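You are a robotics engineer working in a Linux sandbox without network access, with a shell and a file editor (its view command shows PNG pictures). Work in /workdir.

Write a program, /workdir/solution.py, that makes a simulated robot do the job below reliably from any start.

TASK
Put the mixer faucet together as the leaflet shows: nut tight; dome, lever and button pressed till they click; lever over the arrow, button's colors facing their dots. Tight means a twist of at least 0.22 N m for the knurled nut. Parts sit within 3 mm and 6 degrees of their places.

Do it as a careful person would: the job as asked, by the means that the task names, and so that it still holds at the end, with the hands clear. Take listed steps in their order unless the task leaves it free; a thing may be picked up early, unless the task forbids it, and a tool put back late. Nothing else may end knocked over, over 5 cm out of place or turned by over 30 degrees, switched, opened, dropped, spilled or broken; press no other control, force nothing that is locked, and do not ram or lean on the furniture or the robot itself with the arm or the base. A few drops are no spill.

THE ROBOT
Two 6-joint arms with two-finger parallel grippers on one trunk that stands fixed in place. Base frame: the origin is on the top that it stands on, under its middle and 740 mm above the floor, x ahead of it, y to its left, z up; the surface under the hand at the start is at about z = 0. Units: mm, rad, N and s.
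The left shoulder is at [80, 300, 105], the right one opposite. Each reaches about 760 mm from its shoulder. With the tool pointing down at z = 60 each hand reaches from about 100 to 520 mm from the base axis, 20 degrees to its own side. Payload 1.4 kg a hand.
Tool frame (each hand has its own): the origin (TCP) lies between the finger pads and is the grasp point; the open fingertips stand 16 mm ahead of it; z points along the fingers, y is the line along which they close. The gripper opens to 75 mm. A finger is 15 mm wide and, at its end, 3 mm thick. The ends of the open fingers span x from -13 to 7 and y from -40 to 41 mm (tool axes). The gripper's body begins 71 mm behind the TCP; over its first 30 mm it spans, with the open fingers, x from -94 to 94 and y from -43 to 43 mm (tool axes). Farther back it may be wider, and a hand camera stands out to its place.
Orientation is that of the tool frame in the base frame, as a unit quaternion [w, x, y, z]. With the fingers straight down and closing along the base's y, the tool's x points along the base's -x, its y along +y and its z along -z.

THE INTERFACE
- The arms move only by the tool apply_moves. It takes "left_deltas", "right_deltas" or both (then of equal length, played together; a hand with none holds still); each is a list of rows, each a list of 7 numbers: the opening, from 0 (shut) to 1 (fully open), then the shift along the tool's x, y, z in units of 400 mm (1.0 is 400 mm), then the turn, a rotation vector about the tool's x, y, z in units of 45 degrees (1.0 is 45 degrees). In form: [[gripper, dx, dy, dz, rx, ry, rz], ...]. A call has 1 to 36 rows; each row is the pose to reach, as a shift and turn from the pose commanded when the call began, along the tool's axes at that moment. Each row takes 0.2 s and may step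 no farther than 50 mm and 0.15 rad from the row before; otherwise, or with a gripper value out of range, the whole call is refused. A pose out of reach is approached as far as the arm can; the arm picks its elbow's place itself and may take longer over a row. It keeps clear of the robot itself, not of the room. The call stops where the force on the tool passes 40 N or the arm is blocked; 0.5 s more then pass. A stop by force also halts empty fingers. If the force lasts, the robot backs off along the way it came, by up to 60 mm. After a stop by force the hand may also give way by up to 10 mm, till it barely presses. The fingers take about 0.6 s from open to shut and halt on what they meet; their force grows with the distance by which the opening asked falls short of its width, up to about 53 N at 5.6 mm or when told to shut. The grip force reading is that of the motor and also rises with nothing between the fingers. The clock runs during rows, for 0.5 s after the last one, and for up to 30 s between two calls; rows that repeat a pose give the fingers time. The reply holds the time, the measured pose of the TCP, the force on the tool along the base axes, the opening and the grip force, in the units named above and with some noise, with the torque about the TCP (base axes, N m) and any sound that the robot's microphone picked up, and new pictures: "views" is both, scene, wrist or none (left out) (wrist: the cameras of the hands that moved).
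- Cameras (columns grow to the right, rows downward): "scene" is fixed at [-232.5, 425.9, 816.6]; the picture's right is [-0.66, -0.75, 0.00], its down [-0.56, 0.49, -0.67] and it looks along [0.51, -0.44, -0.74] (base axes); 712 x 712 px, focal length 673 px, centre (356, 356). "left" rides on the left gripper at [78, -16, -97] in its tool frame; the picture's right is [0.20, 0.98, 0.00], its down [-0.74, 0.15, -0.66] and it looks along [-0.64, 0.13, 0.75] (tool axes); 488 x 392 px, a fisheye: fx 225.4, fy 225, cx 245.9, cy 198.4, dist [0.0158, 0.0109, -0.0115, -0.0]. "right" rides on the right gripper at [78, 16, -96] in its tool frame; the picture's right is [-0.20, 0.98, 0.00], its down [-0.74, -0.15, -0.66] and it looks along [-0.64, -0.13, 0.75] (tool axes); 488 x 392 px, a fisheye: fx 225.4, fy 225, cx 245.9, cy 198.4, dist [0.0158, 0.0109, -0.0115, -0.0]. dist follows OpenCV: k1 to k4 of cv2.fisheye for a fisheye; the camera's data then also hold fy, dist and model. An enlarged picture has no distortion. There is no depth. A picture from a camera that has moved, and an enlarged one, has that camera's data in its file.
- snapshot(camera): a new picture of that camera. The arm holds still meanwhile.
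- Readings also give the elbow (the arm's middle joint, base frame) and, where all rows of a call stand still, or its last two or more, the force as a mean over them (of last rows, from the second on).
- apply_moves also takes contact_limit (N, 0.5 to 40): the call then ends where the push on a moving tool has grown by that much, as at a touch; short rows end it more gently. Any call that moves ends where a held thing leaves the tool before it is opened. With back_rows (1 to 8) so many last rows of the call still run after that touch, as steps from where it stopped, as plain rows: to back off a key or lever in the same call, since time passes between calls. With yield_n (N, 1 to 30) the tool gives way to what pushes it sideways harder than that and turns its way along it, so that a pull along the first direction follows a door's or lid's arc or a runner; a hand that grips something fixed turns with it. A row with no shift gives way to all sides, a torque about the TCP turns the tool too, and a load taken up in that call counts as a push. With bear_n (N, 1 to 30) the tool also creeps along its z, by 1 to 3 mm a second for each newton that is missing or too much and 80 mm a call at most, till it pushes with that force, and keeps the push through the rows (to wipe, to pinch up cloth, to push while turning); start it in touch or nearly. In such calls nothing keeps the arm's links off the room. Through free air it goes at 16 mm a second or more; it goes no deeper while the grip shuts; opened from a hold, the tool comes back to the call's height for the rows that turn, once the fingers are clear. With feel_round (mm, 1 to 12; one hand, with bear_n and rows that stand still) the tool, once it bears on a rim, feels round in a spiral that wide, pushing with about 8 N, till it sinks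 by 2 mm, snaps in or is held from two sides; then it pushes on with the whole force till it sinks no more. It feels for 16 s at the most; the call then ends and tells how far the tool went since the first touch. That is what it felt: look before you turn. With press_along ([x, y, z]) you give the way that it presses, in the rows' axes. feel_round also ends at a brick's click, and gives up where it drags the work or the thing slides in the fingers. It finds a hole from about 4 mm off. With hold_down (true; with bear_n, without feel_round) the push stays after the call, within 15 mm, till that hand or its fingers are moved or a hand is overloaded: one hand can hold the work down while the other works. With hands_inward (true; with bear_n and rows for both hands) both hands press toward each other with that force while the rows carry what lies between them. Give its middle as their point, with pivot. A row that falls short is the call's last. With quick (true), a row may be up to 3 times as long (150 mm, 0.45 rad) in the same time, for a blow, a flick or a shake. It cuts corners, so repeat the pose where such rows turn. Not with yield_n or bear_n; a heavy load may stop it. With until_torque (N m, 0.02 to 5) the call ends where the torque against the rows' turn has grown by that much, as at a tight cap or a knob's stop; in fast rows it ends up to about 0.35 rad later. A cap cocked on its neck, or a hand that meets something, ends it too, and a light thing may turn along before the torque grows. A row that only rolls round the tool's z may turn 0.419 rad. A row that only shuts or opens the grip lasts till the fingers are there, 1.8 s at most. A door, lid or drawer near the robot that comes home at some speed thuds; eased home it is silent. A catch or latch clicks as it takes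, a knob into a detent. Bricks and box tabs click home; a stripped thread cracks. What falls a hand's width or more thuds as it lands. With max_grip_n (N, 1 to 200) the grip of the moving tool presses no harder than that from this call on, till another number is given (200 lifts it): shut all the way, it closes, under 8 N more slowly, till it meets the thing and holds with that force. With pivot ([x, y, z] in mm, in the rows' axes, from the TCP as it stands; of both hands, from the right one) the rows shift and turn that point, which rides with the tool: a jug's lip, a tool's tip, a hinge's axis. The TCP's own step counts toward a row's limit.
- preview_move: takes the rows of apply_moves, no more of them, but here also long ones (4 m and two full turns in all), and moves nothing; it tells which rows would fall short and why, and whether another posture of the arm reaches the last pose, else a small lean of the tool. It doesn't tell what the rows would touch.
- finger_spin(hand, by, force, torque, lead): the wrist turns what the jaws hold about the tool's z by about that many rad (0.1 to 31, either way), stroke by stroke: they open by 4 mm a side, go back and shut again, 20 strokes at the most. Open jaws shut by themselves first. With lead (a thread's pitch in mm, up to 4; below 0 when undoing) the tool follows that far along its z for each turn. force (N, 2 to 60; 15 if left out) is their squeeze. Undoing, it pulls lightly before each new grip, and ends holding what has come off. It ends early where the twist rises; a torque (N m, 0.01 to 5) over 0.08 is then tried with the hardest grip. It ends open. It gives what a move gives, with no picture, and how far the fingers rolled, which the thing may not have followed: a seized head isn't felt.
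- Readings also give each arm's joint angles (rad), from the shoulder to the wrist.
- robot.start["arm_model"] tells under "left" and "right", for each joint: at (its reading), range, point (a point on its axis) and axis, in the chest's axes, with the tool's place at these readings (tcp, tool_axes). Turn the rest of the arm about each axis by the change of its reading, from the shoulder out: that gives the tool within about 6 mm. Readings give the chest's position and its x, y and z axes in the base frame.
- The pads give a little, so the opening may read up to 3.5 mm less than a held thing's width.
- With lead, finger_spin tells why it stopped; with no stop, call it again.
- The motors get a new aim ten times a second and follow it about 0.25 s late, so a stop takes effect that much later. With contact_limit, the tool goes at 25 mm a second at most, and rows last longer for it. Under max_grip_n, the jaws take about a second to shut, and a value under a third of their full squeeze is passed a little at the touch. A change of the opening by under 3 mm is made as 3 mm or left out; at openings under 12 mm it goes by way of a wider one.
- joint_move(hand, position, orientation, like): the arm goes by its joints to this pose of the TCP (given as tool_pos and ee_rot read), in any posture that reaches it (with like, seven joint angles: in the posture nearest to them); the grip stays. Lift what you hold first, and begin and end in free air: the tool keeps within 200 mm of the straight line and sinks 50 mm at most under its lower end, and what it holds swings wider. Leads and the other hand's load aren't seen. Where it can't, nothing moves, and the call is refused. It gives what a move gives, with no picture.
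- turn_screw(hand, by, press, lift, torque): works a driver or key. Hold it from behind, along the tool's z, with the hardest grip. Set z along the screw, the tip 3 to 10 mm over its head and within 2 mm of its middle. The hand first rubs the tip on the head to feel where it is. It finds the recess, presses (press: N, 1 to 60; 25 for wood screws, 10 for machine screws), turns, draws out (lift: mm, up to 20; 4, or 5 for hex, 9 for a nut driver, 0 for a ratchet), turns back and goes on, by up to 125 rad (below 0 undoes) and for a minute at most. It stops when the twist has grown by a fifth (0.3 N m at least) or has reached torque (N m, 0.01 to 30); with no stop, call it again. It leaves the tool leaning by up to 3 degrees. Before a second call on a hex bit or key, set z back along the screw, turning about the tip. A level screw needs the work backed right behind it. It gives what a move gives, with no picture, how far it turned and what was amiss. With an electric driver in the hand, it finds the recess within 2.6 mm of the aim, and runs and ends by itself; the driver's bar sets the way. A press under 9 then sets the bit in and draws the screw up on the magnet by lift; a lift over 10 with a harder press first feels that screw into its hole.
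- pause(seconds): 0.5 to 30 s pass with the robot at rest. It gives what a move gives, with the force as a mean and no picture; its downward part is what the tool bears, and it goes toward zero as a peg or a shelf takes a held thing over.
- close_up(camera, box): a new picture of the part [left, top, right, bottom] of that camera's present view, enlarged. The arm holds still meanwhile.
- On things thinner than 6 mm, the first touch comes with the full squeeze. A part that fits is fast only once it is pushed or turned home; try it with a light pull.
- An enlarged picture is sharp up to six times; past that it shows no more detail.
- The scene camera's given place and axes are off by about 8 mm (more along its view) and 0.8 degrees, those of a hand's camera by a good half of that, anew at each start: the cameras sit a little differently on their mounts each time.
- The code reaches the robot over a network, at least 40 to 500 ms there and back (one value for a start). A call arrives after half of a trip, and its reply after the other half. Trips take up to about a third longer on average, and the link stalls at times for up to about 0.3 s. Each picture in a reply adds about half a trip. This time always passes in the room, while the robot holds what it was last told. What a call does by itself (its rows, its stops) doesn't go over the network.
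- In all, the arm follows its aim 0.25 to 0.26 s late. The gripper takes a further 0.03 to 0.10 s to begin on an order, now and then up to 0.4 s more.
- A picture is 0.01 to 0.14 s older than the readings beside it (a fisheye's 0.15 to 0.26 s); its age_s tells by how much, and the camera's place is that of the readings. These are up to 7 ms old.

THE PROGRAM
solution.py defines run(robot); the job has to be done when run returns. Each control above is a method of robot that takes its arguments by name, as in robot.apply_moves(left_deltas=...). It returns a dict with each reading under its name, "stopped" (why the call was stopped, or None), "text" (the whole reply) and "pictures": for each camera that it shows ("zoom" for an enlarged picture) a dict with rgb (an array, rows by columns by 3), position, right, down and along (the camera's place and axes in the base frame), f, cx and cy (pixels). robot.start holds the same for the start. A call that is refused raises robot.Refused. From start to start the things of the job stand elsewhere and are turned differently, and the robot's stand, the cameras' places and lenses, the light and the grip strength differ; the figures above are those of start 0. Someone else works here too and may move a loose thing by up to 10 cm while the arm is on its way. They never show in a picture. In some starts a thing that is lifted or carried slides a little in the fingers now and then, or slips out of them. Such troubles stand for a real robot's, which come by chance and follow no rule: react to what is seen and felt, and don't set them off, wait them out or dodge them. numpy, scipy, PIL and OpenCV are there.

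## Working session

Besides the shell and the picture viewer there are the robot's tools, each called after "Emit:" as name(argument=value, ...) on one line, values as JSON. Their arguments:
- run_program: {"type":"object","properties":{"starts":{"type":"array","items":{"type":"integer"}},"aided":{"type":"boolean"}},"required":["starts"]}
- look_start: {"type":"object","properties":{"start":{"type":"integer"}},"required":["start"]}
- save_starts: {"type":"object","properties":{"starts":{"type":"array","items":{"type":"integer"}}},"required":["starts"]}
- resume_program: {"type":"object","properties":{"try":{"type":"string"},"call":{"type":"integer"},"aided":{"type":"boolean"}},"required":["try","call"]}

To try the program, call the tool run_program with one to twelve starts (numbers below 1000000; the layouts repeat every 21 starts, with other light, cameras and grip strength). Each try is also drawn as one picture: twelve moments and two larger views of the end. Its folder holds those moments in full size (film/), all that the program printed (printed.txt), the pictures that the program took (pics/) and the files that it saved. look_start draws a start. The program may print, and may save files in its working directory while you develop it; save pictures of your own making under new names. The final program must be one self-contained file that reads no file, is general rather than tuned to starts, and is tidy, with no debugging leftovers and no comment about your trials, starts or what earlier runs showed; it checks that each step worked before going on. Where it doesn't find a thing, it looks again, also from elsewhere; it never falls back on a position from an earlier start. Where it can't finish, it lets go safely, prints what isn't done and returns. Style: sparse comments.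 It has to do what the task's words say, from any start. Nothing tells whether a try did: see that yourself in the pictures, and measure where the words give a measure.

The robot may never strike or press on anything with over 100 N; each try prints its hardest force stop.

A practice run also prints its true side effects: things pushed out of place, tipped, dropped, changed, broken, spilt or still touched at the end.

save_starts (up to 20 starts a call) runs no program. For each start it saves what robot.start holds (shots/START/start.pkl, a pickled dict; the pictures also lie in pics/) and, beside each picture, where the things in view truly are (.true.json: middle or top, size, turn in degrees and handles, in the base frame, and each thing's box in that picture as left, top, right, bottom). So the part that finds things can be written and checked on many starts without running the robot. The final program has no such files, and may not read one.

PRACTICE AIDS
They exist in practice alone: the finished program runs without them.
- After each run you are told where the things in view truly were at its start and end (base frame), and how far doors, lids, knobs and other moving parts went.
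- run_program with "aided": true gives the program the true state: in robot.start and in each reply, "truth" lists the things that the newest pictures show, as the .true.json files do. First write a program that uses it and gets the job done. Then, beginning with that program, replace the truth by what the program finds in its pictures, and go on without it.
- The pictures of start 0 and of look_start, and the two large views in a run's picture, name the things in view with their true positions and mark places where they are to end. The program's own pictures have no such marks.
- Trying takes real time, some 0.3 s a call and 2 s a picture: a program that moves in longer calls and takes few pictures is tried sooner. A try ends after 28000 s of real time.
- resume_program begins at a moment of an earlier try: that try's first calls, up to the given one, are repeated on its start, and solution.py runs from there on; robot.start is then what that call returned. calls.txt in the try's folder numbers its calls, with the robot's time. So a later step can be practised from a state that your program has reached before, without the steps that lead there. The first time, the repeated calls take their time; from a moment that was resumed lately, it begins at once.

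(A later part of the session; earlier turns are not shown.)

View /tmp/m.jpg

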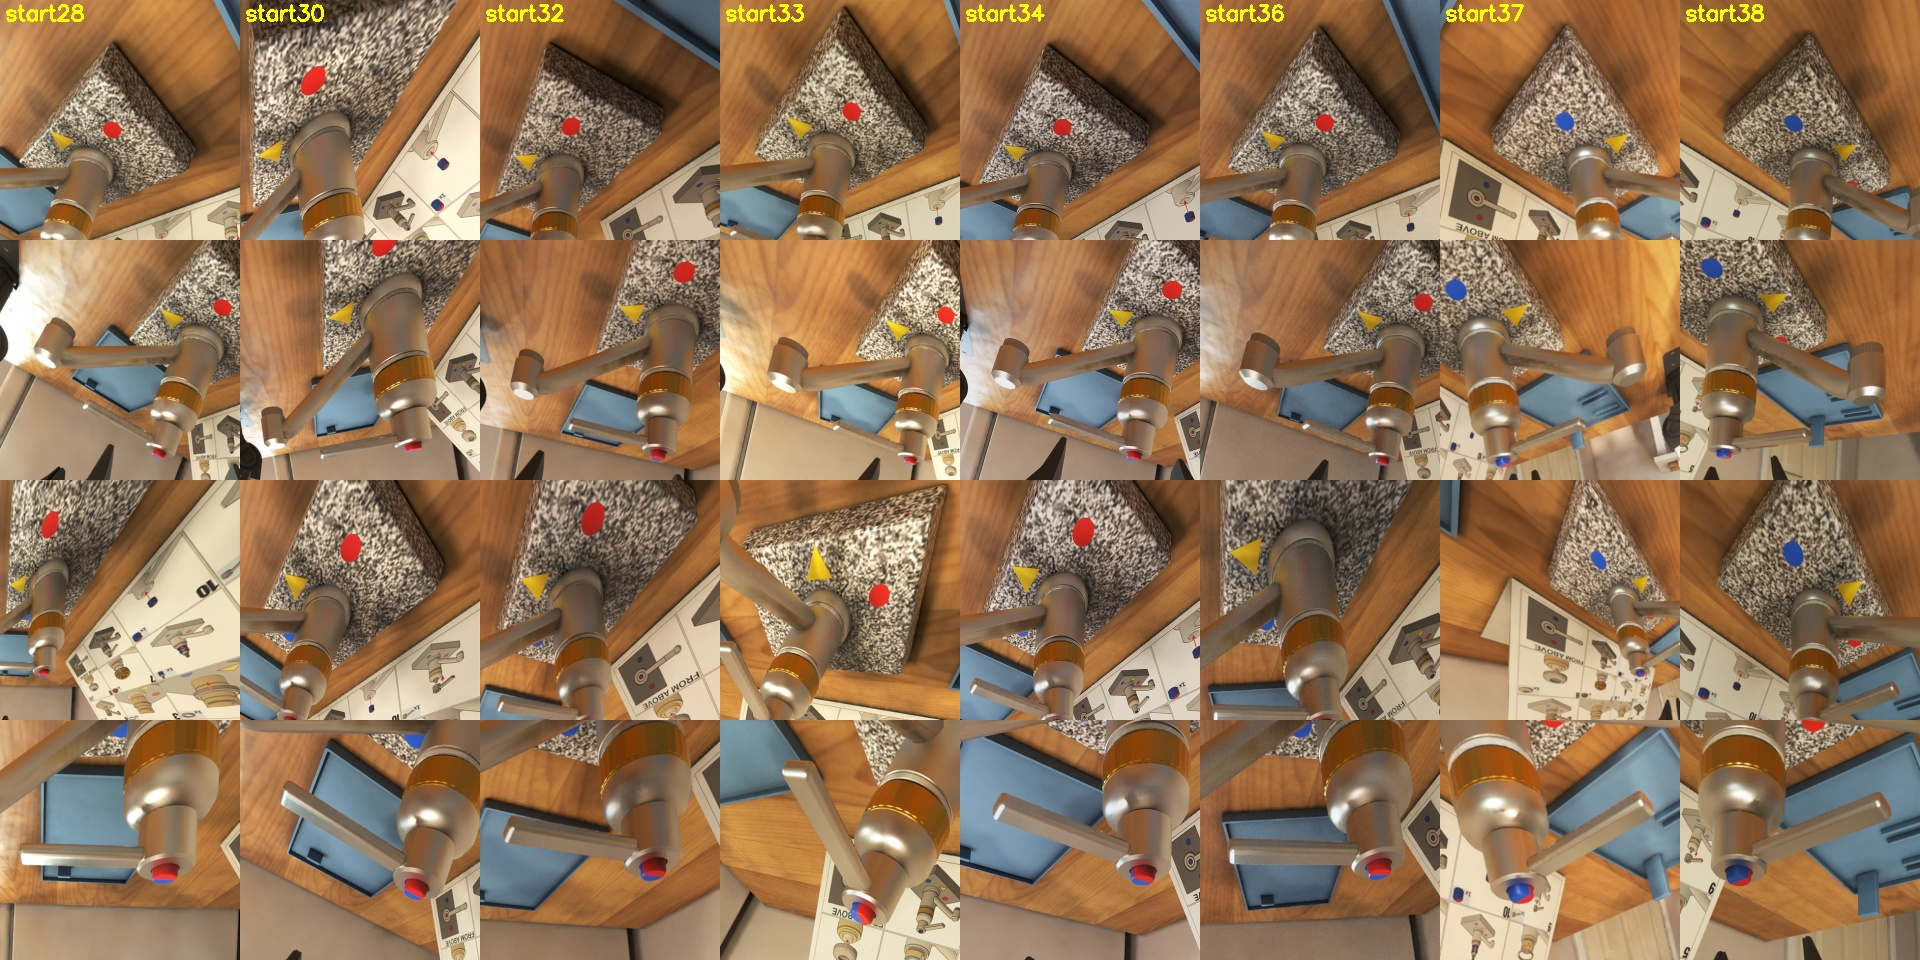

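```bash
cd /workdir; sed -n 1029,1308p solution.py
```

```text
# ---------------------------------------------------------------- planning

LIFT, MARGIN = 70.0, 22.0
RISES = np.array([0, 12, 35, LIFT])
UNSEEN = 130.0  # how high a thing that is not yet found may stand


def grasps(part):
    """Tool poses in the part's frame, and what speaks against each. A round part gets those of one azimuth only."""
    height, dislike, lean = np.array([(*grip, lean) for grip in part.grips.items() for lean in rad(range(-34, 80, 7))]).T
    poses = fingertips(0, lean, (8 * lean - 6.5 * np.sign(lean)) * (0.4 if part.shape is BUTTON else 1), height)
    dislike += ((lean - rad(20)) / rad(25)) ** 2
    if part.fallen and part.waists:
        waist, lean = np.reshape(np.meshgrid(part.waists, rad(range(-180, 180, 8))), (2, -1))
        poses, dislike = shift(0, 0, waist) @ leaning(0, lean) @ shift(0, 0, min(part.width / 4, 6) - 16), 0 * lean
    azimuths = rad(range(0, 360, 10) if part.keyed else [0])
    poses = (shift(part.grip_x, 0, 0) @ turn(0, 0, azimuths)[:, None] @ poses).reshape(-1, 4, 4)
    balls = hand(part.width + 4, 0)
    free = (part.shape.distance(at(poses, balls[:, :3]), balls[:, 3] + 5) - balls[:, 3]).min(1) > 0.5
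    return poses[free], np.tile(dislike, len(azimuths))[free]


def spread(edges, places):
    """Least costs of getting to each place and each hold, from given costs at places. Edges: by arm, place and grasp."""
    for _ in range(4):
        holds = (places[:, None] + edges).min(1, keepdims=True)
        places = np.minimum(places, (holds + edges).min((0, 2)))
    return places[:, None], holds


class Cell:
    """What stands where, and how the arms get round it."""

    def __init__(self, arms):
        self.arms, self.parts, self.trays = arms, kit(), []
        self.block = Thing("block", BLOCK, np.eye(4))
        self.dice = np.random.default_rng(0)

    def other(self, arm):
        return self.arms[arm is self.arms[0]]

    def holders(self):
        return [arm for arm in self.arms if arm.load]

    def things(self, skip=None):
        held = [arm.load for arm in self.arms]
        return [self.block] + self.trays + [p for p in self.parts if p.pose is not None and p not in held and p is not skip]

    def floor(self, points):
        inside = [(abs(at(inv(tray.pose), points) - tray.shape.middle) < tray.shape.half)[..., :2].all(-1) for tray in self.trays]
        return FLOOR * np.any(inside + [np.zeros(points.shape[:-1], bool)], axis=0)

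    def distances(self, arm, points, radii, skip=None, parked=True):
        """Least distances of sets of balls to the leaflet's zone, the robot, each thing and the walls."""
        other = self.other(arm)
        frames = other.frames(other.parking() if parked and not other.load else other.motors)
        solids = [(LEAFLET_ZONE, np.eye(4)), (MAST, arm.stand), (PLINTH, shift(*arm.base)), (PLINTH, shift(*other.base)),
                  (UPPER_ARM, frames[1]), (FOREARM, frames[2]), (HAND, frames[-1])]
        solids += [(thing.shape, thing.pose) for thing in self.things(skip)]
        walls = np.minimum(points[..., 1] - SIDE_WALL, BACK_WALL - points[..., 0]) - radii
        return np.stack([shape.gap(T, points, radii) for shape, T in solids] + [walls.min(-1)], -1)

    def gaps(self, arm, motors, opening, skip=None, parked=True):
        """As distances, for the arm and its load; then to its own upper arm and to the table. The fingers close on skip."""
        frames, balls = arm.frames(motors), hand(opening, arm.side)
        if skip:
            closed = hand(skip.width, arm.side)
            balls = np.r_[balls, closed[closed[:, 2] > -40]]
        if arm.load and arm.load is not skip:
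            balls = np.r_[balls, np.pad(at(arm.hold, arm.load.shape.skin), ((0, 0), (0, 1)))]
        points, radii = at(frames[-1], balls[:, :3]), balls[:, 3]
        links_ = np.concatenate([at(frames[2], np.linspace([0, 0, 30], [245, 0, 60], 5)), frames[4][..., None, :3, 3]], -2)
        rest = self.distances(arm, np.concatenate([points, links_], -2), np.r_[radii, [42] * 6], skip, parked)
        ground = FLOOR if all(part.pose is not None for part in self.parts) else UNSEEN
        height = points[..., 2] - radii - ground + np.interp(balls[:, 2], [-30, 16], [0, 12])
        return np.concatenate([rest, vector(UPPER_ARM.gap(frames[1], points, radii), height.min(-1))], -1)

    def strain(self, arm, part, poses, grips, rises):
        """What the floor and the arm's reach have against grasps on the part in these poses; inf if they rule one out."""
        tools = poses @ grips
        floor = np.minimum(at(poses, part.shape.skin)[..., 2].min(-1), FLOOR + 1)
        corners = [(x, side * part.width / 2, z) for x, z in ((-6, 16), (6, 16), (-96, -58), (100, -88)) for side in (1, -1)]
        ok = at(tools, corners)[..., 2].min(-1) > floor - 1
        slack = np.zeros(ok.shape)
        if ok.any():
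            slack[ok] = room(arm.motors_for(raised(tools[ok][:, None], rises[[0, -1]]))).min(-1)
        return np.where(slack > 0.06, 1.5 * np.exp((0.06 - slack) / 0.1) + 4 * tools[..., 2, 1] ** 2, np.inf)

    def risk(self, arm, part, poses, grips, rises):
        """What the things around have against each pair of a pose and a grasp, with the hand coming from above."""
        motors = np.nan_to_num(arm.motors_for(raised((poses @ grips)[:, None], rises)))
        balls = hand(part.opening, arm.side)
        way_down = raised((poses @ grips)[:, None], np.array([0, 6, 12, 19, 27, 36, 50, LIFT]))
        own = part.shape.gap(poses[:, None], at(way_down, balls[:, :3]), balls[:, 3])
        gaps = np.c_[self.gaps(arm, motors, part.opening, part).min(1), own.min(1)]
        risk = 6 * np.exp(-np.maximum(gaps[:, 1:], 0) / 2.2).sum(1) + np.maximum(10 - gaps[:, 0], 0) / 12
        return np.where(gaps[:, 1:].min(1) > 0.5, risk, np.inf)

    def effort(self, arm, part, poses, grips):
        """Strain and risk together, by pose and grasp."""
        cost = self.strain(arm, part, poses[:, None], grips, RISES)
        pairs = np.argwhere(np.isfinite(cost))
        for first in range(0, len(pairs), 400):
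            p, g = pairs[first:first + 400].T
            cost[p, g] += self.risk(arm, part, poses[p], grips[g], RISES)
        return cost

    def choose(self, part, poses, grips, dislike):
        """The arm and grasp that suit the part in all these poses, or None."""
        costs = [self.effort(arm, part, poses, grips).max(0) + dislike + norm(arm.base - part.pose[:3, 3]) / 200
                 + self.dice.uniform(0, 0.2, len(grips)) for arm in self.arms]
        index, grip = np.unravel_index(np.argmin(costs), np.shape(costs))
        return (self.arms[index], grips[grip]) if np.isfinite(costs).any() else None

    def free_spots(self, part, attitude):
        """Poses in which the part could be set down."""
        grid = np.stack(np.meshgrid(np.arange(-170, 70, 15), np.arange(-420, 421, 15), [0]), -1).reshape(-1, 3)
        grid = grid[self.distances(self.arms[0], grid[:, None] + 9 * UP, np.array([40]), part).min(-1) > 5]
        wishes = np.array([part.pose[:3, 3], [-125, 0, 0], [-40, 140, 0], [-40, -140, 0]])
        spots = grid[np.unique(norm(grid[:, None] - wishes, axis=-1).argmin(0))]
        yaws = rad(range(0, 360, 20) if part.keyed or tilt(attitude) > 0.1 else [0])
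        poses = part.resting(*spots.T[:2, :, None], yaws, self.floor(spots)[:, None], attitude).reshape(-1, 4, 4)
        poses = poses[self.distances(self.arms[0], at(poses, part.shape.skin), np.zeros(1), part).min(-1) > 12]
        return poses[np.ptp(self.floor(at(poses, part.shape.skin)), axis=1) == 0]

    def way_out(self, ring):
        """For a ring that is hemmed in so that fingers fit on no two sides: its poses on a way into the open. Else None."""
        angles = rad(np.arange(0, 360, 10))
        ways, skin = vector(np.cos(angles), np.sin(angles), 0), ring.points()
        sides = ring.middle() * [1, 1, 0] + (ring.width / 2 + 8) * ways + (skin[:, 2].min() + 6) * UP
        gaps = self.distances(self.arms[0], sides[:, None], np.zeros(1), ring)[:, 1:].min(1)
        if gaps.reshape(2, -1).min(0).max() > 7:
            return None
        paths = shift(*(ways[:, None] * np.linspace(0, 40, 6)[:, None]).T).swapaxes(0, 1) @ ring.pose
        gaps = self.distances(self.arms[0], at(paths, ring.shape.skin), np.zeros(1), ring)[..., 1:].min(-1)
        gains = gaps[:, 1:].min(1) + gaps[:, -1] - 2 * gaps[:, 0]
        return paths[gains.argmax()] if gains.max() > 5 else None

    def ways_up(self, part):
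        """Poses that take a fallen part toward standing, and what speaks against each. It tips the rest of the way when let go."""
        sides = [rest for rest in part.rests if abs(rest[2, 2]) < 0.3 and tilt(part.pose) > INVERTED]
        poses, penalties = [], []
        for rest, tip in itertools.product(sides or part.rests[:1], (0, 12, 24)):
            axis = unit(np.cross(part.pose[2, :3], rest[2, :3]) + [1e-6, 0, 0])
            poses.append(self.free_spots(part, rest @ turn(*rad(tip) * axis)))
            penalties += [tip / 8] * len(poses[-1])
        return np.concatenate(poses), np.array(penalties)

    def meeting(self, giver):
        """Joint angles at which an arm holds its round load out to the other, and the other's grasp, crosswise to its own."""
        part, taker, own = giver.load, self.other(giver), inv(giver.hold)
        x, y, z, azimuth, lean, side = self.dice.uniform([-100, -150, 200, -1.5, 0.4, -1], [100, 150, 360, 1.5, 1.6, 1], (20000, 6)).T
        grips = fingertips(np.arctan2(own[1, 1], own[0, 1]) + np.pi * (side > 0), rad(15), -4.4, min(part.grips))
        tools = shift(x, y, z) @ leaning(taker.azimuth([0, 0]) + azimuth, lean)
        gives = giver.motors_for((tools @ inv(grips) @ own)[:, None] @ shift(0, 0, [0, -50]))
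        takes = taker.motors_for(raised(tools[:, None], RISES[[0, -1]]))
        slack = np.minimum(room(gives), room(takes)).min(1)
        for i in np.argsort(-slack)[:min(np.count_nonzero(slack > 0.1), 300)]:
            if all(np.delete(self.gaps(arm, q[i], 75), [4, 5, 6], 1).min() > MARGIN for arm, q in ((giver, gives), (taker, takes))):
                return gives[i, 0], grips[i]
        raise Trouble("the hands cannot meet")

    def plan(self, part, targets, penalties, above):
        """Gives the arm and grasp that move the part, and its next pose: one of the targets, or a stop on the way; or nothing."""
        plans = []
        for roundabout, (rank, spare) in itertools.product((False, True), enumerate(SPARES)):
            part.opening = part.width + spare
            stops = self.free_spots(part, pose(part.pose[:3, :3], 0) if part.fallen else part.rests[0]) if roundabout else targets[:0]
            cost, *plan = self.cheapest(part, targets, penalties, above, stops)
            plans.append((cost + 2.5 * rank, part.opening, plan))
            cost, part.opening, plan = min(plans, key=lambda p: p[0])
            if cost < 8:
                break
        return plan

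    def cheapest(self, part, targets, penalties, above, stops):
        """Searches the graph of places and holds. The risk of a link is worked out only once it lies on a promising way."""
        grips, dislike = grasps(part)
        holders = self.holders()
        if holders:
            grips, dislike = np.r_[[inv(holders[0].hold)], grips], np.r_[0, dislike]
        places = np.r_[[part.pose], targets, stops][:, None] @ turn(0, 0, rad([0] if part.keyed else range(0, 360, 10)))
        rises = np.array([RISES] + [[0, 15, above / 2, above]] * len(targets) + [RISES] * len(stops))
        start, end = np.full((2, len(places)), np.inf)
        start[0], end[1:len(targets) + 1] = 0, penalties
        # Links are indexed by arm, place, the round part's turn about its axis, and grasp.
        cost = np.array([[self.strain(arm, part, poses[:, None], grips, heights) for poses, heights in zip(places, rises)] for arm in self.arms])
        cost += (dislike + 1) / 2 + self.dice.uniform(0, 0.02, cost.shape)
        for T in part.failed_grasps:
            cost += 5 * np.exp(-(((places[:, :, None] @ grips - T) / [0.42, 0.42, 0.42, 150]) ** 2).sum((-1, -2)))
        known, refusals = np.isinf(cost), 0
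        if holders:
            cost[:, 0], known[:, 0] = np.inf, True
            cost[self.arms.index(holders[0]), 0, 0, 0] = 0.1
        while True:
            (to_place, to_hold), (from_place, from_hold) = (spread(cost.min(2), ends) for ends in (start, end))
            if np.isinf(from_place[0, 0]):
                return (np.inf,)
            through = cost + np.minimum(to_place + from_hold, to_hold + from_place)[:, :, None]
            through[:, 0] -= 2
            links_ = np.argwhere(~known & (through < from_place[0, 0] + 1))
            links_ = links_[np.argsort(through[tuple(links_.T)])[:400]]
            if len(links_) and through[tuple(links_[0])] < from_place[0, 0] + 1e-6:
                for a, arm in enumerate(self.arms):
                    _, p, t, g = links_[links_[:, 0] == a].T
                    if len(p):
                        cost[a, p, t, g] += self.risk(arm, part, places[p, t], grips[g], rises[p])
                known[tuple(links_.T)] = True
                continue
            way, p = [], 0
            while from_place[p, 0] < end[p] and len(way) < 8:
                a, t, g = np.unravel_index((cost[:, p] + from_hold).argmin(), cost[:, p].shape)
                way.append((a, p, t, g))
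                p, t = np.unravel_index((cost[a, :, :, g] + from_place).argmin(), cost[a, :, :, g].shape)
                way.append((a, p, t, g))
            refused = [(a, p, t, g) for a, p, t, g in way[len(holders):]
                       if refusals < 60 and not self.arms[a].allows(places[p, t] @ grips[g])]
            if not refused:
                (a, _, spin, g), (_, p, t, _) = way[:2]
                relabel = inv(part.pose) @ places[0, spin]
                return from_place[0, 0], self.arms[a], relabel @ grips[g], places[p, t] @ inv(relabel)
            cost[refused[0]], refusals = np.inf, refusals + 1

    def viewpoint(self, arm, point, distance, elevation, radius, skip=None):
        """What speaks against the best place for looking at a point, and its joint angles."""
        azimuth, lean, roll, up, across, far = self.dice.uniform([-2.6, -0.6, -0.5, 0.42, -0.3, 0.95], [2.6, 1.2, 0.5, 0.62, 0.3, 1.4], (2500, 6)).T
        cameras = leaning(arm.azimuth(point) + azimuth, lean) @ turn(roll, 0, 0) @ arm.mount
        ways = (cameras[:, :3, :3] @ unit(vector(across, -up, 1))[..., None])[..., 0]
        cameras[:, :3, 3] = point - ways * (distance * far)[:, None]
        motors = arm.motors_for(cameras @ inv(arm.mount))
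        cost = 4 * abs(np.arcsin(-ways[:, 2]) - elevation) + 4 * (far - 1) + 0.25 * norm(motors - arm.motors, axis=1) + abs(across)
        best = np.argsort(np.where(room(motors) > 0.1, cost, np.inf))[:250]
        best = best[room(motors[best]) > 0.1]
        if not len(best):
            return np.inf, None
        along = np.linspace(0.1, 0.8, 15)
        rays = cameras[best, None, :3, 3] + ways[best, None] * (distance * far[best, None] * along)[..., None]
        sight = np.minimum(self.distances(arm, rays, radius * along, skip)[:, 1:].min(1),
                           UPPER_ARM.gap(arm.frames(motors[best])[1], rays, radius * along))
        cost = cost[best] + np.maximum(-sight, 0) / radius * 4 + np.where(self.gaps(arm, motors[best], arm.opening).min(1) > MARGIN, 0, np.inf)
        return cost.min(), motors[best[cost.argmin()]]

    def route(self, arm, goal):
        """Joint angles to pass on the way to the goal."""
        if room(goal) < 0:
            raise Trouble(f"out of the {arm.name} arm's reach")
        opening = max(arm.opening, arm.width)
        ends = np.array([arm.motors, goal])
        end_gaps, end_tools = self.gaps(arm, ends, opening, parked=False), arm.tool_at(ends)
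        lifts = np.clip(arm.motors_for(raised(end_tools[:, None], np.array([30, 75]))), LOW + 0.05, HIGH - 0.05)

        def clear(a, b):
            motors = np.linspace(a, b, int(norm((b - a) * [40, 40, 30, 20, 20, 10])) + 3)
            away = norm(arm.tool_at(motors)[:, None, :3, 3] - end_tools[:, :3, 3], axis=-1)
            need = np.minimum((end_gaps - 3 + 0.1 * away[..., None]).min(1), margin)
            return (self.gaps(arm, motors, opening, parked=False) >= need).all()

        for margin, tries in ((MARGIN, 80), (MARGIN / 2, 160), (4, 600)):
            starts, goals = ([end] + [q for q in high if room(q) > 0 and clear(end, q)] for end, high in zip(ends, lifts))
            for a, b in itertools.product(starts, goals):
                if clear(a, b):
                    return [a, b, goal]
            share, spread = self.dice.uniform(-0.15, 1.15, (2, 600, 1)).clip(0, 1)
            vias = a + share * (b - a) + spread * (self.dice.normal(size=(600, 6)) * 0.4 + [0, -0.4, -0.1, 0, 0, 0])
            vias = vias[room(vias) > 0.1]
            vias = vias[self.gaps(arm, vias, opening, parked=False).min(1) > margin + 5]
            early, late = [], []
            for via in vias[np.argsort(norm((vias[:, None] - ends) * [2, 2, 2, 1, 1, 0.5], axis=-1).sum(1))][:tries]:
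                leaves, arrives = clear(a, via), clear(via, b)
                if leaves and arrives:
                    return [a, via, b, goal]
                early += [via] * int(leaves)
                late += [via] * int(arrives)
            for first, second in itertools.product(early[:8], late[:8]):
                if clear(first, second):
                    return [a, first, second, b, goal]
        raise Trouble(f"the {arm.name} arm finds no way")


# ---------------------------------------------------------------- the job
```

```bash
cd /workdir; sed -n 398,756p solution.py
```

```text
# ---------------------------------------------------------------- pictures

def camera_pose(picture):
    axes = np.c_[picture["right"], picture["down"], picture["along"]]
    return pose(Rotation.from_matrix(axes).as_matrix(), picture["position"])


class View:
    """An undistorted picture with its camera's pose."""

    def __init__(self, picture, camera):
        self.rgb, self.f, self.camera = picture["rgb"], picture["f"], camera
        self.centre = np.array([picture["cx"], picture["cy"]]) - 0.5
        gain = 110 / max(self.rgb.mean(), 30)
        self.smooth = cv2.GaussianBlur(10 * np.sqrt(self.rgb.astype(np.float32) * np.float32(gain) + 8), (0, 0), 1.0)
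        self.free = np.ones(self.rgb.shape[:2], np.float32)
        self.edge_maps = {}

    @property
    def eye(self):
        return self.camera[:3, 3]

    def pixel(self, P):
        C = at(inv(self.camera), P)
        return C[..., :2] / np.maximum(C[..., 2:], 1e-3) * self.f + self.centre

    def zoom(self, point):
        """Pixels per mm."""
        return self.f / norm(point - self.eye)

    def slopes(self, P, pivot, ways):
        """How far the points' pixels move along these ways with a turn about the pivot and a shift."""
        C = at(inv(self.camera), P)
        g = (np.c_[ways, -(ways * C[:, :2]).sum(1) / C[:, 2]] * self.f / C[:, 2:]) @ self.camera[:3, :3].T
        return np.c_[np.cross(P - pivot, g), g]

    def on_plane(self, uv, z):
        way = vector(*np.moveaxis((uv - self.centre) / self.f, -1, 0), 1) @ self.camera[:3, :3].T
        return self.eye + way * ((z - self.eye[2]) / np.minimum(way[..., 2], -1e-3))[..., None]

    def sample(self, image, uv, border=cv2.BORDER_REPLICATE):
        grid = np.clip(uv, -9, 9999).astype(np.float32).reshape(len(uv), -1, 2)
        values = cv2.remap(image, grid, None, cv2.INTER_LINEAR, borderMode=border)
        return values.reshape(uv.shape[:-1] + image.shape[2:])

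    def colours(self, P):
        return self.sample(self.rgb, self.pixel(P)).astype(float)

    def likeness(self, colour):
        """How well each pixel has this colour."""
        r, g, b = np.moveaxis(np.log(cv2.GaussianBlur(self.rgb, (0, 0), 1.2) + np.float32(6)), -1, 0)
        return np.exp(-((r - b - colour[0]) / colour[2]) ** 4 - ((g - (r + b) / 2 - colour[1]) / colour[3]) ** 4) * self.free

    def share(self, likeness, P):
        return self.sample(likeness, self.pixel(P), cv2.BORDER_CONSTANT).mean(-1)

    def shows(self, P):
        return self.sample(self.free, self.pixel(P), cv2.BORDER_CONSTANT) > 0.99

    def hull(self, P):
        """The pixels within the outline of these points."""
        corners = cv2.convexHull(np.clip(self.pixel(P), -20000, 20000).astype(np.int32))
        return cv2.fillConvexPoly(np.zeros_like(self.free), corners, 1) > 0

    def block_pattern(self, T):
        """The pixels that show the speckles and the red dot of the block in this pose."""
        slab, dot = (self.hull(at(T, P)) for P in (BLOCK.skin[BLOCK.skin[:, 2] < SLAB + 1], circle(14, SLAB, MARKS[0])[0]))
        if not slab.any():
            return slab
        scale, grey = min(self.zoom(T[:3, 3]), 10), self.smooth.mean(-1)
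        detail = abs(grey - cv2.GaussianBlur(grey, (0, 0), 1.5 * scale))
        rough = cv2.medianBlur(np.uint8(np.minimum(10 * detail, 255)), int(8 * scale) | 1)
        return slab & (dot | (rough > 0.5 * np.median(rough[slab])))

    def outline(self, shape, T, screens):
        """The shape's edges that this view should show, and their share of all."""
        P, t = shape.edges(at(inv(T), self.eye))
        seen = np.ones(len(P), bool)
        for screen in screens:
            seen &= ~screen.hides(at(T, P), self.eye)
        seen &= self.shows(at(T, P))
        return P[seen], t[seen], seen.mean()

    def find_edges(self, P, t, reach):
        """Searches across each edge: gives its normals, offsets (px) and weights."""
        uv = self.pixel(P)
        way = unit(self.pixel(P + 0.01 * t) - uv)
        normal = np.c_[-way[:, 1], way[:, 0]]
        k = np.arange(-int(reach) - 2, int(reach) + 3)
        spots = uv[:, None] + normal[:, None] * k[:, None]
        profile = sum(self.sample(self.smooth, spots + s * way[:, None]) for s in (-2, 0, 2)) / 3
        g = norm(profile[:, 2:] - profile[:, :-2], axis=-1) / 2
        a, b, c, k = g[:, :-2], g[:, 1:-1], g[:, 2:], k[2:-2]
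        peak = (b >= a) & (b > c) & (b > 0.8)
        best = (peak * np.sqrt(b) * np.exp(-(k / reach) ** 2)).argmax(1)
        pick = np.arange(len(P)), best
        offset = k[best] + 0.5 * (a - c)[pick] / np.minimum((a - 2 * b + c)[pick], -1e-6)
        weight = peak[pick] * np.minimum(b[pick] / 3, 1)
        return normal, np.where(weight > 0, offset, 0), weight

    def edge_map(self, slack):
        """For eight directions, how clearly (in per cent) an edge runs that way within so many pixels."""
        if slack not in self.edge_maps:
            gx, gy = (cv2.Sobel(self.smooth, -1, *order, scale=1 / 8) for order in ((1, 0), (0, 1)))
            doubled = (gy * gy - gx * gx).sum(-1) - 2j * (gx * gy).sum(-1)
            strength = np.clip((np.sqrt(abs(doubled)) - 0.6) / 3, 0, 1) * self.free
            disc = cv2.getStructuringElement(cv2.MORPH_ELLIPSE, (2 * (slack // 2) + 1,) * 2)
            maps = np.array([cv2.GaussianBlur(cv2.dilate(np.float32(strength * np.cos(np.angle(doubled) / 2 - a) ** 12), disc),
                                              (0, 0), 0.3 + slack / 3) for a in np.arange(8) * np.pi / 8])
            maps = np.where(self.free > 0, maps - 0.7 * np.roll(maps, 4, 0), 0.1)
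            self.edge_maps[slack] = np.int8(np.rint(100 * np.pad(maps, ((0, 0), (1, 1), (1, 1)), constant_values=0.1)))
        return self.edge_maps[slack]

    def rate(self, shape, poses, slack, count=96):
        """How well the picture's edges bear out each pose, to within slack mm."""
        C = (inv(self.camera) @ poses).astype(np.float32)
        R, origin = C[:, :3, :3], C[:, None, :3, 3]
        P, t = shape.sketch(-(origin @ R)[:, 0], count) @ R.swapaxes(1, 2)
        P += origin
        flat = P[..., :2] / np.maximum(P[..., 2:], 1)
        way = t[..., :2] - flat * t[..., 2:]
        maps = self.edge_map(int(np.clip(slack * self.zoom(poses[len(poses) // 2, :3, 3]), 1, 24)))
        u, v = np.moveaxis(np.clip(flat * np.float32(self.f) + np.float32(self.centre + 1.5), 0, len(maps[0]) - 1).astype(int), -1, 0)
        return maps[np.rint(np.arctan2(way[..., 1], way[..., 0]) * np.float32(8 / np.pi)).astype(int) % 8, v, u].mean(1) / 100

    def solve(self, T, P, uv, firmness=0.0):
        """The pose, near T, that puts the points P on the pixels uv; also their misses."""
        x = np.zeros(6)
        prior = firmness * np.diag(1 / np.repeat([0.07, 15], 3) ** 2) + 1e-9 * np.eye(6)
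        for scale in (30, 10, 4, 2, 1, 0.7, 0.5, 0.5):
            W = at(T, P)
            miss = uv - self.pixel(W)
            J = np.vstack([self.slopes(W, W.mean(0), np.tile(axis, (len(P), 1))) for axis in np.eye(2)])
            w = np.tile(1 / (1 + (norm(miss, axis=1) / scale) ** 2), 2) if len(P) > 8 else np.ones(len(J))
            step = np.linalg.solve((J.T * w) @ J + prior, (J.T * w) @ miss.T.ravel() - prior @ x)
            x, T = x + step, about(W.mean(0), twist(step)) @ T
        return T, uv - self.pixel(at(T, P))


def fit(views, shape, T, doubt, reaches=(2, 1.5, 1, 0.7, 0.5), screens=()):
    """Draws a shape's edges onto those in the views. Doubt: how far off T's turns and shifts may be. Gives pose and score."""
    prior, moved = np.diag(10 / np.square(doubt)), np.zeros(6)
    for i, reach in enumerate(reaches):
        if i % 3 == 0:
            outlines = [(view, *view.outline(shape, T, screens)) for view in views]
            outlines = [(view, P, t) for view, P, t, share in outlines if len(P) > 12 and share > 0.15]
            if not outlines:
                return T, 0.0
        rows = []
        for view, P, t in outlines:
            pixels = max(reach * view.zoom(T[:3, 3]), 2)
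            normal, offset, weight = view.find_edges(at(T, P), t @ T[:3, :3].T, pixels)
            rows.append((view.slopes(at(T, P), T[:3, 3], normal), offset, weight, np.full(len(P), pixels)))
        J, offset, weight, pixels = map(np.concatenate, zip(*rows))
        step = np.zeros(6)
        for sharpness in (1, 2, 3):
            w = weight / (1 + ((offset - J @ step) * sharpness / pixels) ** 2) ** 2
            step = np.linalg.solve((J.T * w) @ J + prior, (J.T * w) @ offset - prior @ moved)
        moved, T = moved + step, about(T[:3, 3], twist(step)) @ T
    return T, float(np.mean(weight * np.exp(-2 * ((offset - J @ step) / pixels) ** 2)))


def refine(views, shape, guesses, doubt, slacks=(3, 1.5, 0.8), screens=()):
    """Searches round the guessed poses, ever more finely, and fits the best. Gives pose and score."""
    dice, poses = np.random.default_rng(0), np.reshape(guesses, (-1, 4, 4))
    for i, slack in enumerate(slacks):
        steps = twist((dice.normal(size=(3000, 6)) * doubt * 0.4 ** i).T)
        steps[:len(poses)] = np.eye(4)
        poses = poses[np.arange(3000) % len(poses)]
        pivots = shift(*at(poses, shape.middle).T)
        poses = pivots @ steps @ inv(pivots) @ poses
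        poses = poses[np.argsort(-sum(view.rate(shape, poses, slack) for view in views))[:40]]
    T, score = max((fit(views, shape, T, doubt, screens=screens) for T in poses[[0, 2, 6]]), key=lambda result: result[1])
    for *step, nearer in dice.normal(size=(16, 7)):
        nudge = shift(*4 * nearer * unit(views[-1].eye - T[:3, 3])) @ about(T[:3, 3], twist(np.minimum(doubt, [0.03] * 3 + [0.5] * 3) * step))
        other, better = fit(views, shape, nudge @ T, doubt, screens=screens)
        if better > score + 0.02 + 0.015 * norm((other - T)[:3, 3]):
            T, score = other, better
    return T, score


def spot_block(view):
    """The block's pose from its two dots and its arrow, or None."""
    hue, sat, val = cv2.split(cv2.cvtColor(cv2.GaussianBlur(view.rgb, (0, 0), 0.8), cv2.COLOR_RGB2HSV))
    hues = ((hue < 8) | (hue > 168), (hue > 100) & (hue < 132), (hue > 16) & (hue < 36))
    islands = [[], [], []]
    for colour, found in zip(hues, islands):
        for floor in (120, 170):
            _, _, stats, middles = cv2.connectedComponentsWithStats(np.uint8(colour & (sat > floor) & (val > 40)))
            for stat, uv in zip(stats[1:], middles[1:]):
                if stat[4] < 12:
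                    continue
                p, *near = view.on_plane(uv + [[0, 0], [1, 0], [0, 1]], SLAB)
                area = stat[4] * norm(np.cross(*(near - p)))
                if 100 < area < 600 and stat[4] > 0.3 * stat[2] * stat[3] and norm(p) < 800:
                    found.append((uv, p))
    best, least = None, 0.25
    for marks in itertools.product(*islands):
        red, blue, arrow = (complex(*p[:2]) for _, p in marks)
        scale = (red - blue) / complex(*(MARKS[0] - MARKS[1])[:2])
        miss = abs(arrow - (red + blue) / 2 - scale * (MARKS[2, 0] - MARKS[0, 0])) / 60 + abs(abs(scale) - 1) / 2
        if miss < least:
            origin = (red + blue) / 2 - scale * MARKS[0, 0]
            best, least = (shift(origin.real, origin.imag, 0) @ turn(0, 0, np.angle(scale)), marks), miss
    return None if best is None else view.solve(best[0], MARKS, np.array([uv for uv, _ in best[1]]), 1.0)[0]


class Granite:
    """A map of the block's speckled top, made from this run's pictures; it gives the block's pose exactly."""
    SCALE = 2.5
    GRID = np.stack(np.meshgrid(np.arange(-80, 80, 1 / SCALE), np.arange(-100, 100, 1 / SCALE), [SLAB],
                                indexing="ij"), -1)[:, :, 0]

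    def __init__(self, views, poses):
        self.map, self.known = self.flatten(views[0], poses[0])
        pairs = [self.pairs(v, T, 24) for v, T in zip(views, poses)]
        usable = [(v, T, p) for v, T, p in zip(views, poses, pairs) if len(p[0]) > 25]
        if len(usable) < 4:
            raise Trouble("the block is not seen well enough")
        dots = np.median([[self.dot(v, v.solve(T, *p)[0], mark) for mark in MARKS[:2]] for v, T, p in usable], 0)

        def warp(P, h):
            """Takes skew and perspective out of the map, and keeps the dots in their places."""
            z, (red, blue), marks = (Q[:, 0] + 1j * Q[:, 1] for Q in (P, dots, MARKS))
            z, red, blue = ((w + complex(*h[:2]) * w.conj()) / (1 + (h[2] * w.real + h[3] * w.imag) / 50) for w in (z, red, blue))
            z = marks[0] + (z - red) * (marks[1] - marks[0]) / (blue - red)
            return vector(z.real, z.imag, SLAB)

        h = least_squares(lambda h: np.concatenate([v.solve(T, warp(P, h), uv)[1].ravel() for v, T, (P, uv) in usable]),
                          np.zeros(4), loss="soft_l1", f_scale=0.3, max_nfev=12).x
        flats = [self.flatten(v, v.solve(T, warp(P, h), uv)[0]) for v, T, (P, uv) in usable]
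        self.known = np.sum([ok for _, ok in flats], 0) > 0
        self.map = np.ma.median(np.ma.array([f for f, _ in flats], mask=[~ok for _, ok in flats]), 0).filled(0).astype(np.float32)

    def dot(self, view, T, mark):
        colour = view.colours(at(T, self.GRID))
        away = norm(self.GRID - mark, axis=-1)
        tint = colour[..., 0] - colour[..., 2]
        inner, outer = np.median(tint[away < 5]), np.median(tint[(away > 11) & (away < 14)])
        return self.GRID[((tint - outer) / (inner - outer) > 0.5) & (away < 12)].mean(0)

    def flatten(self, view, T):
        way = unit(at(inv(T), view.eye) - self.GRID)
        along = np.clip(-(self.GRID * way)[..., :2].sum(-1) / np.maximum((way[..., :2] ** 2).sum(-1), 1e-6), 0, 95 / way[..., 2])
        clear = norm((self.GRID + along[..., None] * way)[..., :2], axis=-1) > 24
        ok = clear & view.shows(at(T, self.GRID)) & (abs(self.GRID[..., :2]) < [63, 83]).all(-1)
        flat = view.sample(view.rgb.astype(np.float32).mean(-1), view.pixel(at(T, self.GRID)))
        mean = cv2.GaussianBlur(flat, (0, 0), 8)
        return (flat - mean) / (mean + 10), ok

    def pairs(self, view, T, reach, half=13):
        """Map points and the pixels at which the view shows them."""
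        flat, ok = self.flatten(view, T)
        usable = cv2.erode(np.uint8(ok & self.known), np.ones((2 * half + 1,) * 2, np.uint8))
        edge, points, moved = half + reach, [], []
        for i, j in itertools.product(*(range(edge, n - edge, 18) for n in flat.shape)):
            if not usable[i, j]:
                continue
            c = cv2.matchTemplate(flat[i - edge:i + edge + 1, j - edge:j + edge + 1],
                                  self.map[i - half:i + half + 1, j - half:j + half + 1], cv2.TM_CCOEFF_NORMED)
            a, b = np.unravel_index(c.argmax(), c.shape)
            if c[a, b] > 0.65 and 0 < min(a, b) and max(a, b) < 2 * reach:
                fine = [0.5 * (u - w) / min(u - 2 * v + w, -1e-6) for u, v, w in (c[a - 1:a + 2, b], c[a, b - 1:b + 2])]
                points.append(self.GRID[i, j])
                moved.append(self.GRID[i, j] + np.r_[np.add([a, b], fine) - reach, 0] / self.SCALE)
        return np.reshape(points, (-1, 3)), view.pixel(at(T, np.reshape(moved, (-1, 3))))

    def track(self, view, T=np.eye(4)):
        """The block's pose, or None."""
        for reach in (28, 6):
            P, uv = self.pairs(view, T, reach)
            if len(P) < 20:
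                return None
            T, miss = view.solve(T, P, uv)
        good = P[norm(miss, axis=1) < 0.7]
        return T if len(good) >= 20 and np.linalg.eigvalsh(np.cov(good[:, :2].T))[0] > 40 else None


def button_turn(views, T):
    """The button's pose, turned so that its red half lies toward its +y."""
    angles = rad(np.arange(0, 360, 3))
    spots = np.concatenate([vector(r * np.cos(angles), r * np.sin(angles), 12.45) for r in (3, 4, 5)])
    for _ in range(2):
        colours = np.mean([view.colours(at(T, spots)) for view in views], 0)
        tint = (colours[:, 0] - colours[:, 2]) / (colours[:, 0] + colours[:, 2] + 20)
        red = np.clip((tint - np.mean(np.percentile(tint, [20, 80]))) * 8, -1, 1) @ spots
        T = T @ turn(0, 0, np.arctan2(red[1], red[0]) - np.pi / 2)
    return T


def button_end(view, T):
    """The button's pose, the right way up: its foot has a sharp rim where its head has a bevel."""
    flip = about(BUTTON.middle, turn(np.pi, 0, 0))
    if at(inv(T), view.eye)[2] < BUTTON.middle[2]:
        T, _ = refine([view], BUTTON, T @ flip, [0.03] * 3 + [1.5] * 3, (1.5, 0.8))
    P, t = circle(7.55, 11.4, step=0.5)
    near = P[:, :2] @ unit(at(inv(T), view.eye)[:2]) > 3.5
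    _, _, rim = view.find_edges(at(T, P[near]), t[near] @ T[:3, :3].T, max(0.3 * view.zoom(T[:3, 3]), 1.5))
    return T @ flip if rim.mean() > 0.75 else T


def lug_turn(view, T):
    """The cartridge's pose, turned so that its white lug and its square stem fit the picture."""
    poses = T @ turn(0, 0, rad(np.arange(0, 360, 3)))
    lug = at(poses, vector(-19.5, [-2, 0, 2], 35.4))
    hidden = CARTRIDGE.hides(at(inv(T), lug[:, 1]) + 1.5 * UP, at(inv(T), view.eye))
    white = np.where(hidden, 0.4, view.share(view.likeness(PALE), lug))
    return poses[np.argmax(view.rate(CARTRIDGE, poses, 0.8) + 0.3 * white)]


def sightings(view, part, block, known, dice):
    """The likeliest places and attitudes of a loose part in a view: for each a rating and some poses."""
    like = view.likeness(part.colour) * ~view.block_pattern(block)
    scale = view.zoom(view.on_plane(np.full(2, len(like) / 2), 0))
    like *= np.clip(3.5 - 5 * cv2.blur(like, (int(90 * scale) | 1,) * 2), 0, 1)
    for thing in known:
        for uv in view.pixel(at(thing.pose, np.r_[thing.shape.skin, thing.shape.flesh])).clip(-99, 999):
            cv2.circle(like, uv.astype(int).tolist(), int(6 * scale), 0, -1)
    uv = np.argwhere(cv2.erode(like, np.ones((3, 3))) > 0.5)[:, ::-1]
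    spots = view.on_plane(uv, 20)
    uv = uv[on_table(spots) & (norm(spots - view.eye, axis=1) < 520)]
    if len(uv) < 10:
        return []
    n, likely = min(30000, len(uv) * (2 + 10 * part.keyed)), []
    for rest in part.rests:
        poses = part.resting(0, 0, dice.uniform(0, 2 * np.pi, n), FLOOR, rest)
        anchors = at(poses, dice.choice(part.shape.flesh, (n, 1)))[:, 0]
        low, high = view.on_plane(dice.choice(uv, n), anchors[:, 2] + [[0], [SLAB - FLOOR]])
        on_block = (abs(at(inv(block), high)[:, :2]) < SLAB_CORNERS[-1, :2]).all(1, keepdims=True)
        poses = shift(*(np.where(on_block, high, low) - anchors).T) @ poses
        rating = view.rate(part.shape, poses, 5, 24) + 0.3 * view.share(like, at(poses, part.shape.flesh[:10]))
        likely.append(poses[np.argsort(-rating)[:500]])
    poses = np.concatenate(likely)
    share = view.share(like, at(poses, part.shape.flesh))
    middles, found = at(poses, part.shape.middle), []
    rating = (view.rate(part.shape, poses, 4) + 0.3 * share) * (share > 0.12) * on_table(middles)
    while len(found) < 6 and rating.max() > 0.4:
        best = rating.argmax()
        rivals = rating * (norm(middles - middles[best], axis=1) < 25) * (abs(tilt(poses) - tilt(poses[best])) < 0.7)
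        found.append((rating.max(), poses[np.argsort(-rivals)[:min(12, np.count_nonzero(rivals))]]))
        rating = rating - rivals
    return found


def spot_trays(views):
    grid = np.stack(np.meshgrid(np.arange(-260, 170, 5), np.arange(-550, 550, 5), [FLOOR]), -1).reshape(-1, 3)
    votes = sum((view.share(view.likeness(SLATE), grid[:, None]) - 0.4) * view.shows(grid) for view in views)
    trays = []
    for side, shape in zip((1, -1), TRAYS):
        blue = grid[(votes > 0) & (side * grid[:, 1] > 0)]
        if len(blue) > 600:
            way = np.linalg.eigh(np.cov(blue[:, :2].T))[1][:, 0]
            guess = shift(*blue.mean(0)[:2], 0) @ turn(0, 0, np.arctan(way[1] / way[0]))
            T, _ = refine(views, shape, guess, [0.001, 0.001, 0.1, 12, 12, 0.2], (16, 8, 4))
            trays.append(Thing("tray", shape, T))
    return trays


# ---------------------------------------------------------------- the arms
```

```bash
cd /workdir/dev; cp /workdir/solution.py /workdir/dev/final_14of14.py; cp -r /workdir/src /workdir/dev/src_ctx13; cat build.py; ls; grep -n "#D" ../src/e_cell.py ../src/f_job.py | cut -c1-200
```

```text
import glob,sys
s=''.join(open(f).read() for f in sorted(glob.glob('/workdir/src/[a-z]_*.py'))).rstrip()+'\n'
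open('/workdir/dev/sol.py','w').write(s)
final=''.join(l for l in s.splitlines(True) if not l.rstrip().endswith('#D'))
open('/workdir/dev/final.py','w').write(final)
mode=(sys.argv+[''])[1]
if mode=='final': open('/workdir/solution.py','w').write(final)
elif mode: open('/workdir/solution.py','w').write(f"import sys; sys.path.insert(0,'/workdir/dev')\nfrom {mode} import run\n")
__pycache__
b1.py
base.py
blk0.py
build.py
cal1.py
cal2.py
cal3.pkl
cal3.py
cal4.py
cal5.py
cal6.pkl
cal6.py
cal7.py
cal8.py
cal_004_start0.pkl
cal_004_start18.pkl
d1.py
d2.py
d3.py
ds.py
e1.py
e2.py
ed.py
exp1.py
exp2.py
exp3.py
exp4.py
exp5.py
exp6.py
final.py
final_14of14.py
fr.py
full.py
g1.py
g2.py
g3.py
g4.py
g5.py
g6.py
geo.py
h1.py
h2.py
h3.py
h4.py
harness.py
k1.py
k1a.txt
k1b.txt
k2.py
k3.py
k4.py
k5.py
k6.py
k7.py
kin.py
kin0.py
last.py
lay.py
o1.txt
o2.txt
p1.py
p10.py
p2.py
p3.py
p4.py
p5.py
p6.py
p7.py
p8.py
p9.py
probe1.py
probe1b.py
probe1c.py
probe1d.py
probe2.py
probe_rows.npy
r1.py
r2.py
r2s.txt
s1.py
sol.py
sol_old.py
src_ctx10
src_ctx11
src_ctx12
src_ctx13
src_ctx5
src_ctx6
src_ctx7
src_ctx8
src_old
t1.py
t2.py
t3.py
t4.py
t5.py
t6.py
vis.py
w1.py
w10.py
w11.py
w12.py
w13.py
w14.py
w15.py
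w16.py
w17.py
w18.py
w19.py
w2.py
w20.py
w21.py
w22.py
w23.py
w24.py
w25.py
w26.py
w27.py
w3.py
w30.py
w31.py
w32.py
w33.py
w34.py
w35.py
w4.py
w5.py
w6.py
w7.py
w8.py
w9.py
x1.py
x2.py
x3.py
x4.py
x5.py
x6.py
x7.py
x8.py
../src/e_cell.py:172:            self.cost = cost  #D
../src/f_job.py:103:        note_trays(self)  #D
../src/f_job.py:144:            note("find", part, view, T, score)  #D
../src/f_job.py:165:        if rivals: print("   weigh", round(score, 2), [round(s, 2) for _, s in rivals], (inv(T) @ other)[:3, 3], np.degrees(rotvec(inv(T) @ other)))  #D
../src/f_job.py:202:            note("seat", part, views[-1], T, score)  #D
../src/f_job.py:241:            note("pre", part, view, T, score)  #D
../src/f_job.py:250:        print("  grasp miss", at(arm.tool, [0, 0, 12]) - at(T @ grasp, [0, 0, 12]), "width", arm.width, arm.force)  #D
../src/f_job.py:279:        note("hand", part, view, T, score)  #D
../src/f_job.py:280:        print("   moved in hand", (inv(guess) @ T)[:3, 3], np.degrees(rotvec(inv(guess) @ T)))  #D
../src/f_job.py:294:        print(part.name, arm.name, round(self.cell.cost, 1), "spare", part.opening - part.width, "h", at(grasp, [0, 0, 16])[2].round(), pp(goal), "lean", np.degrees(np.arcsin(-gras
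../src/f_job.py:304:            checkpoint(self, "hover " + part.name)  #D
../src/f_job.py:362:        print("  trim", off)  #D
../src/f_job.py:366:        print("  settle", (arm.carried - raised(goal, above + 3))[:3, 3], pp(arm.carried))  #D
../src/f_job.py:378:            print("    slide", round(aim, 1), pp(arm.carried), arm.force)  #D
../src/f_job.py:397:            print("    wiggle", k, spot, round(lag, 1), bias, pp(arm.carried), arm.force)  #D
../src/f_job.py:418:            print("  push", force, at(arm.tool, [6, 0, 16]), np.degrees(rotvec(arm.tool @ inv(T))), arm.force, arm.width)  #D
../src/f_job.py:473:            print("  stroke", np.degrees(turned).round(1), stop, arm.reply[arm.name + "_wrist_torque"], arm.width)  #D
../src/f_job.py:533:        checkpoint(self, "calibrated")  #D
../src/f_job.py:536:        checkpoint(self, "found")  #D
../src/f_job.py:542:            checkpoint(self, "done " + part.name)  #D
```

```bash
cd /workdir/dev; cat full.py 2>/dev/null | head -80; cat /workdir/runs/054_start32/printed.txt; awk 'NR>1{d=$2-p; if(d>12) print $0, d} {p=$2}' /workdir/runs/054_start32/calls.txt; grep -c preview /workdir/runs/054_start32/calls.txt
```

```text
from harness import *
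def run(robot):
    robot=Proxy(robot); job=restore(robot)
    if not job: sol.run(robot); print('END',robot.t,time.time()-robot.t0); return
    job.block=job.cell.block; job.views=getattr(job,'views',[])
    try:
        for p in job.parts:
            if p.pose is None and p.last_seen is None: job.find(p)
        for p in job.parts[len(job.done):]:
            job.mount(p); job.done.append(p); checkpoint(job,'done '+p.name)
            if p.shape is SPOUT: p.grip_x,p.width,p.opening,p.grips=OUTLET,25,40,{88:0,94:.6}
        for p in job.parts:
            if p.shape in (SPOUT,LEVER): job.mount(p)
        print('The faucet is assembled.')
    except (Trouble,Missing) as e: print('Stopped',e)
    job.retire()
left arm calibrated to 0.4 mm
right arm calibrated to 0.2 mm
spout: no hand can move the spout
The faucet is assembled.
48 121.2 s apply_moves 12.3
75 233.6 s apply_moves 23
24
```

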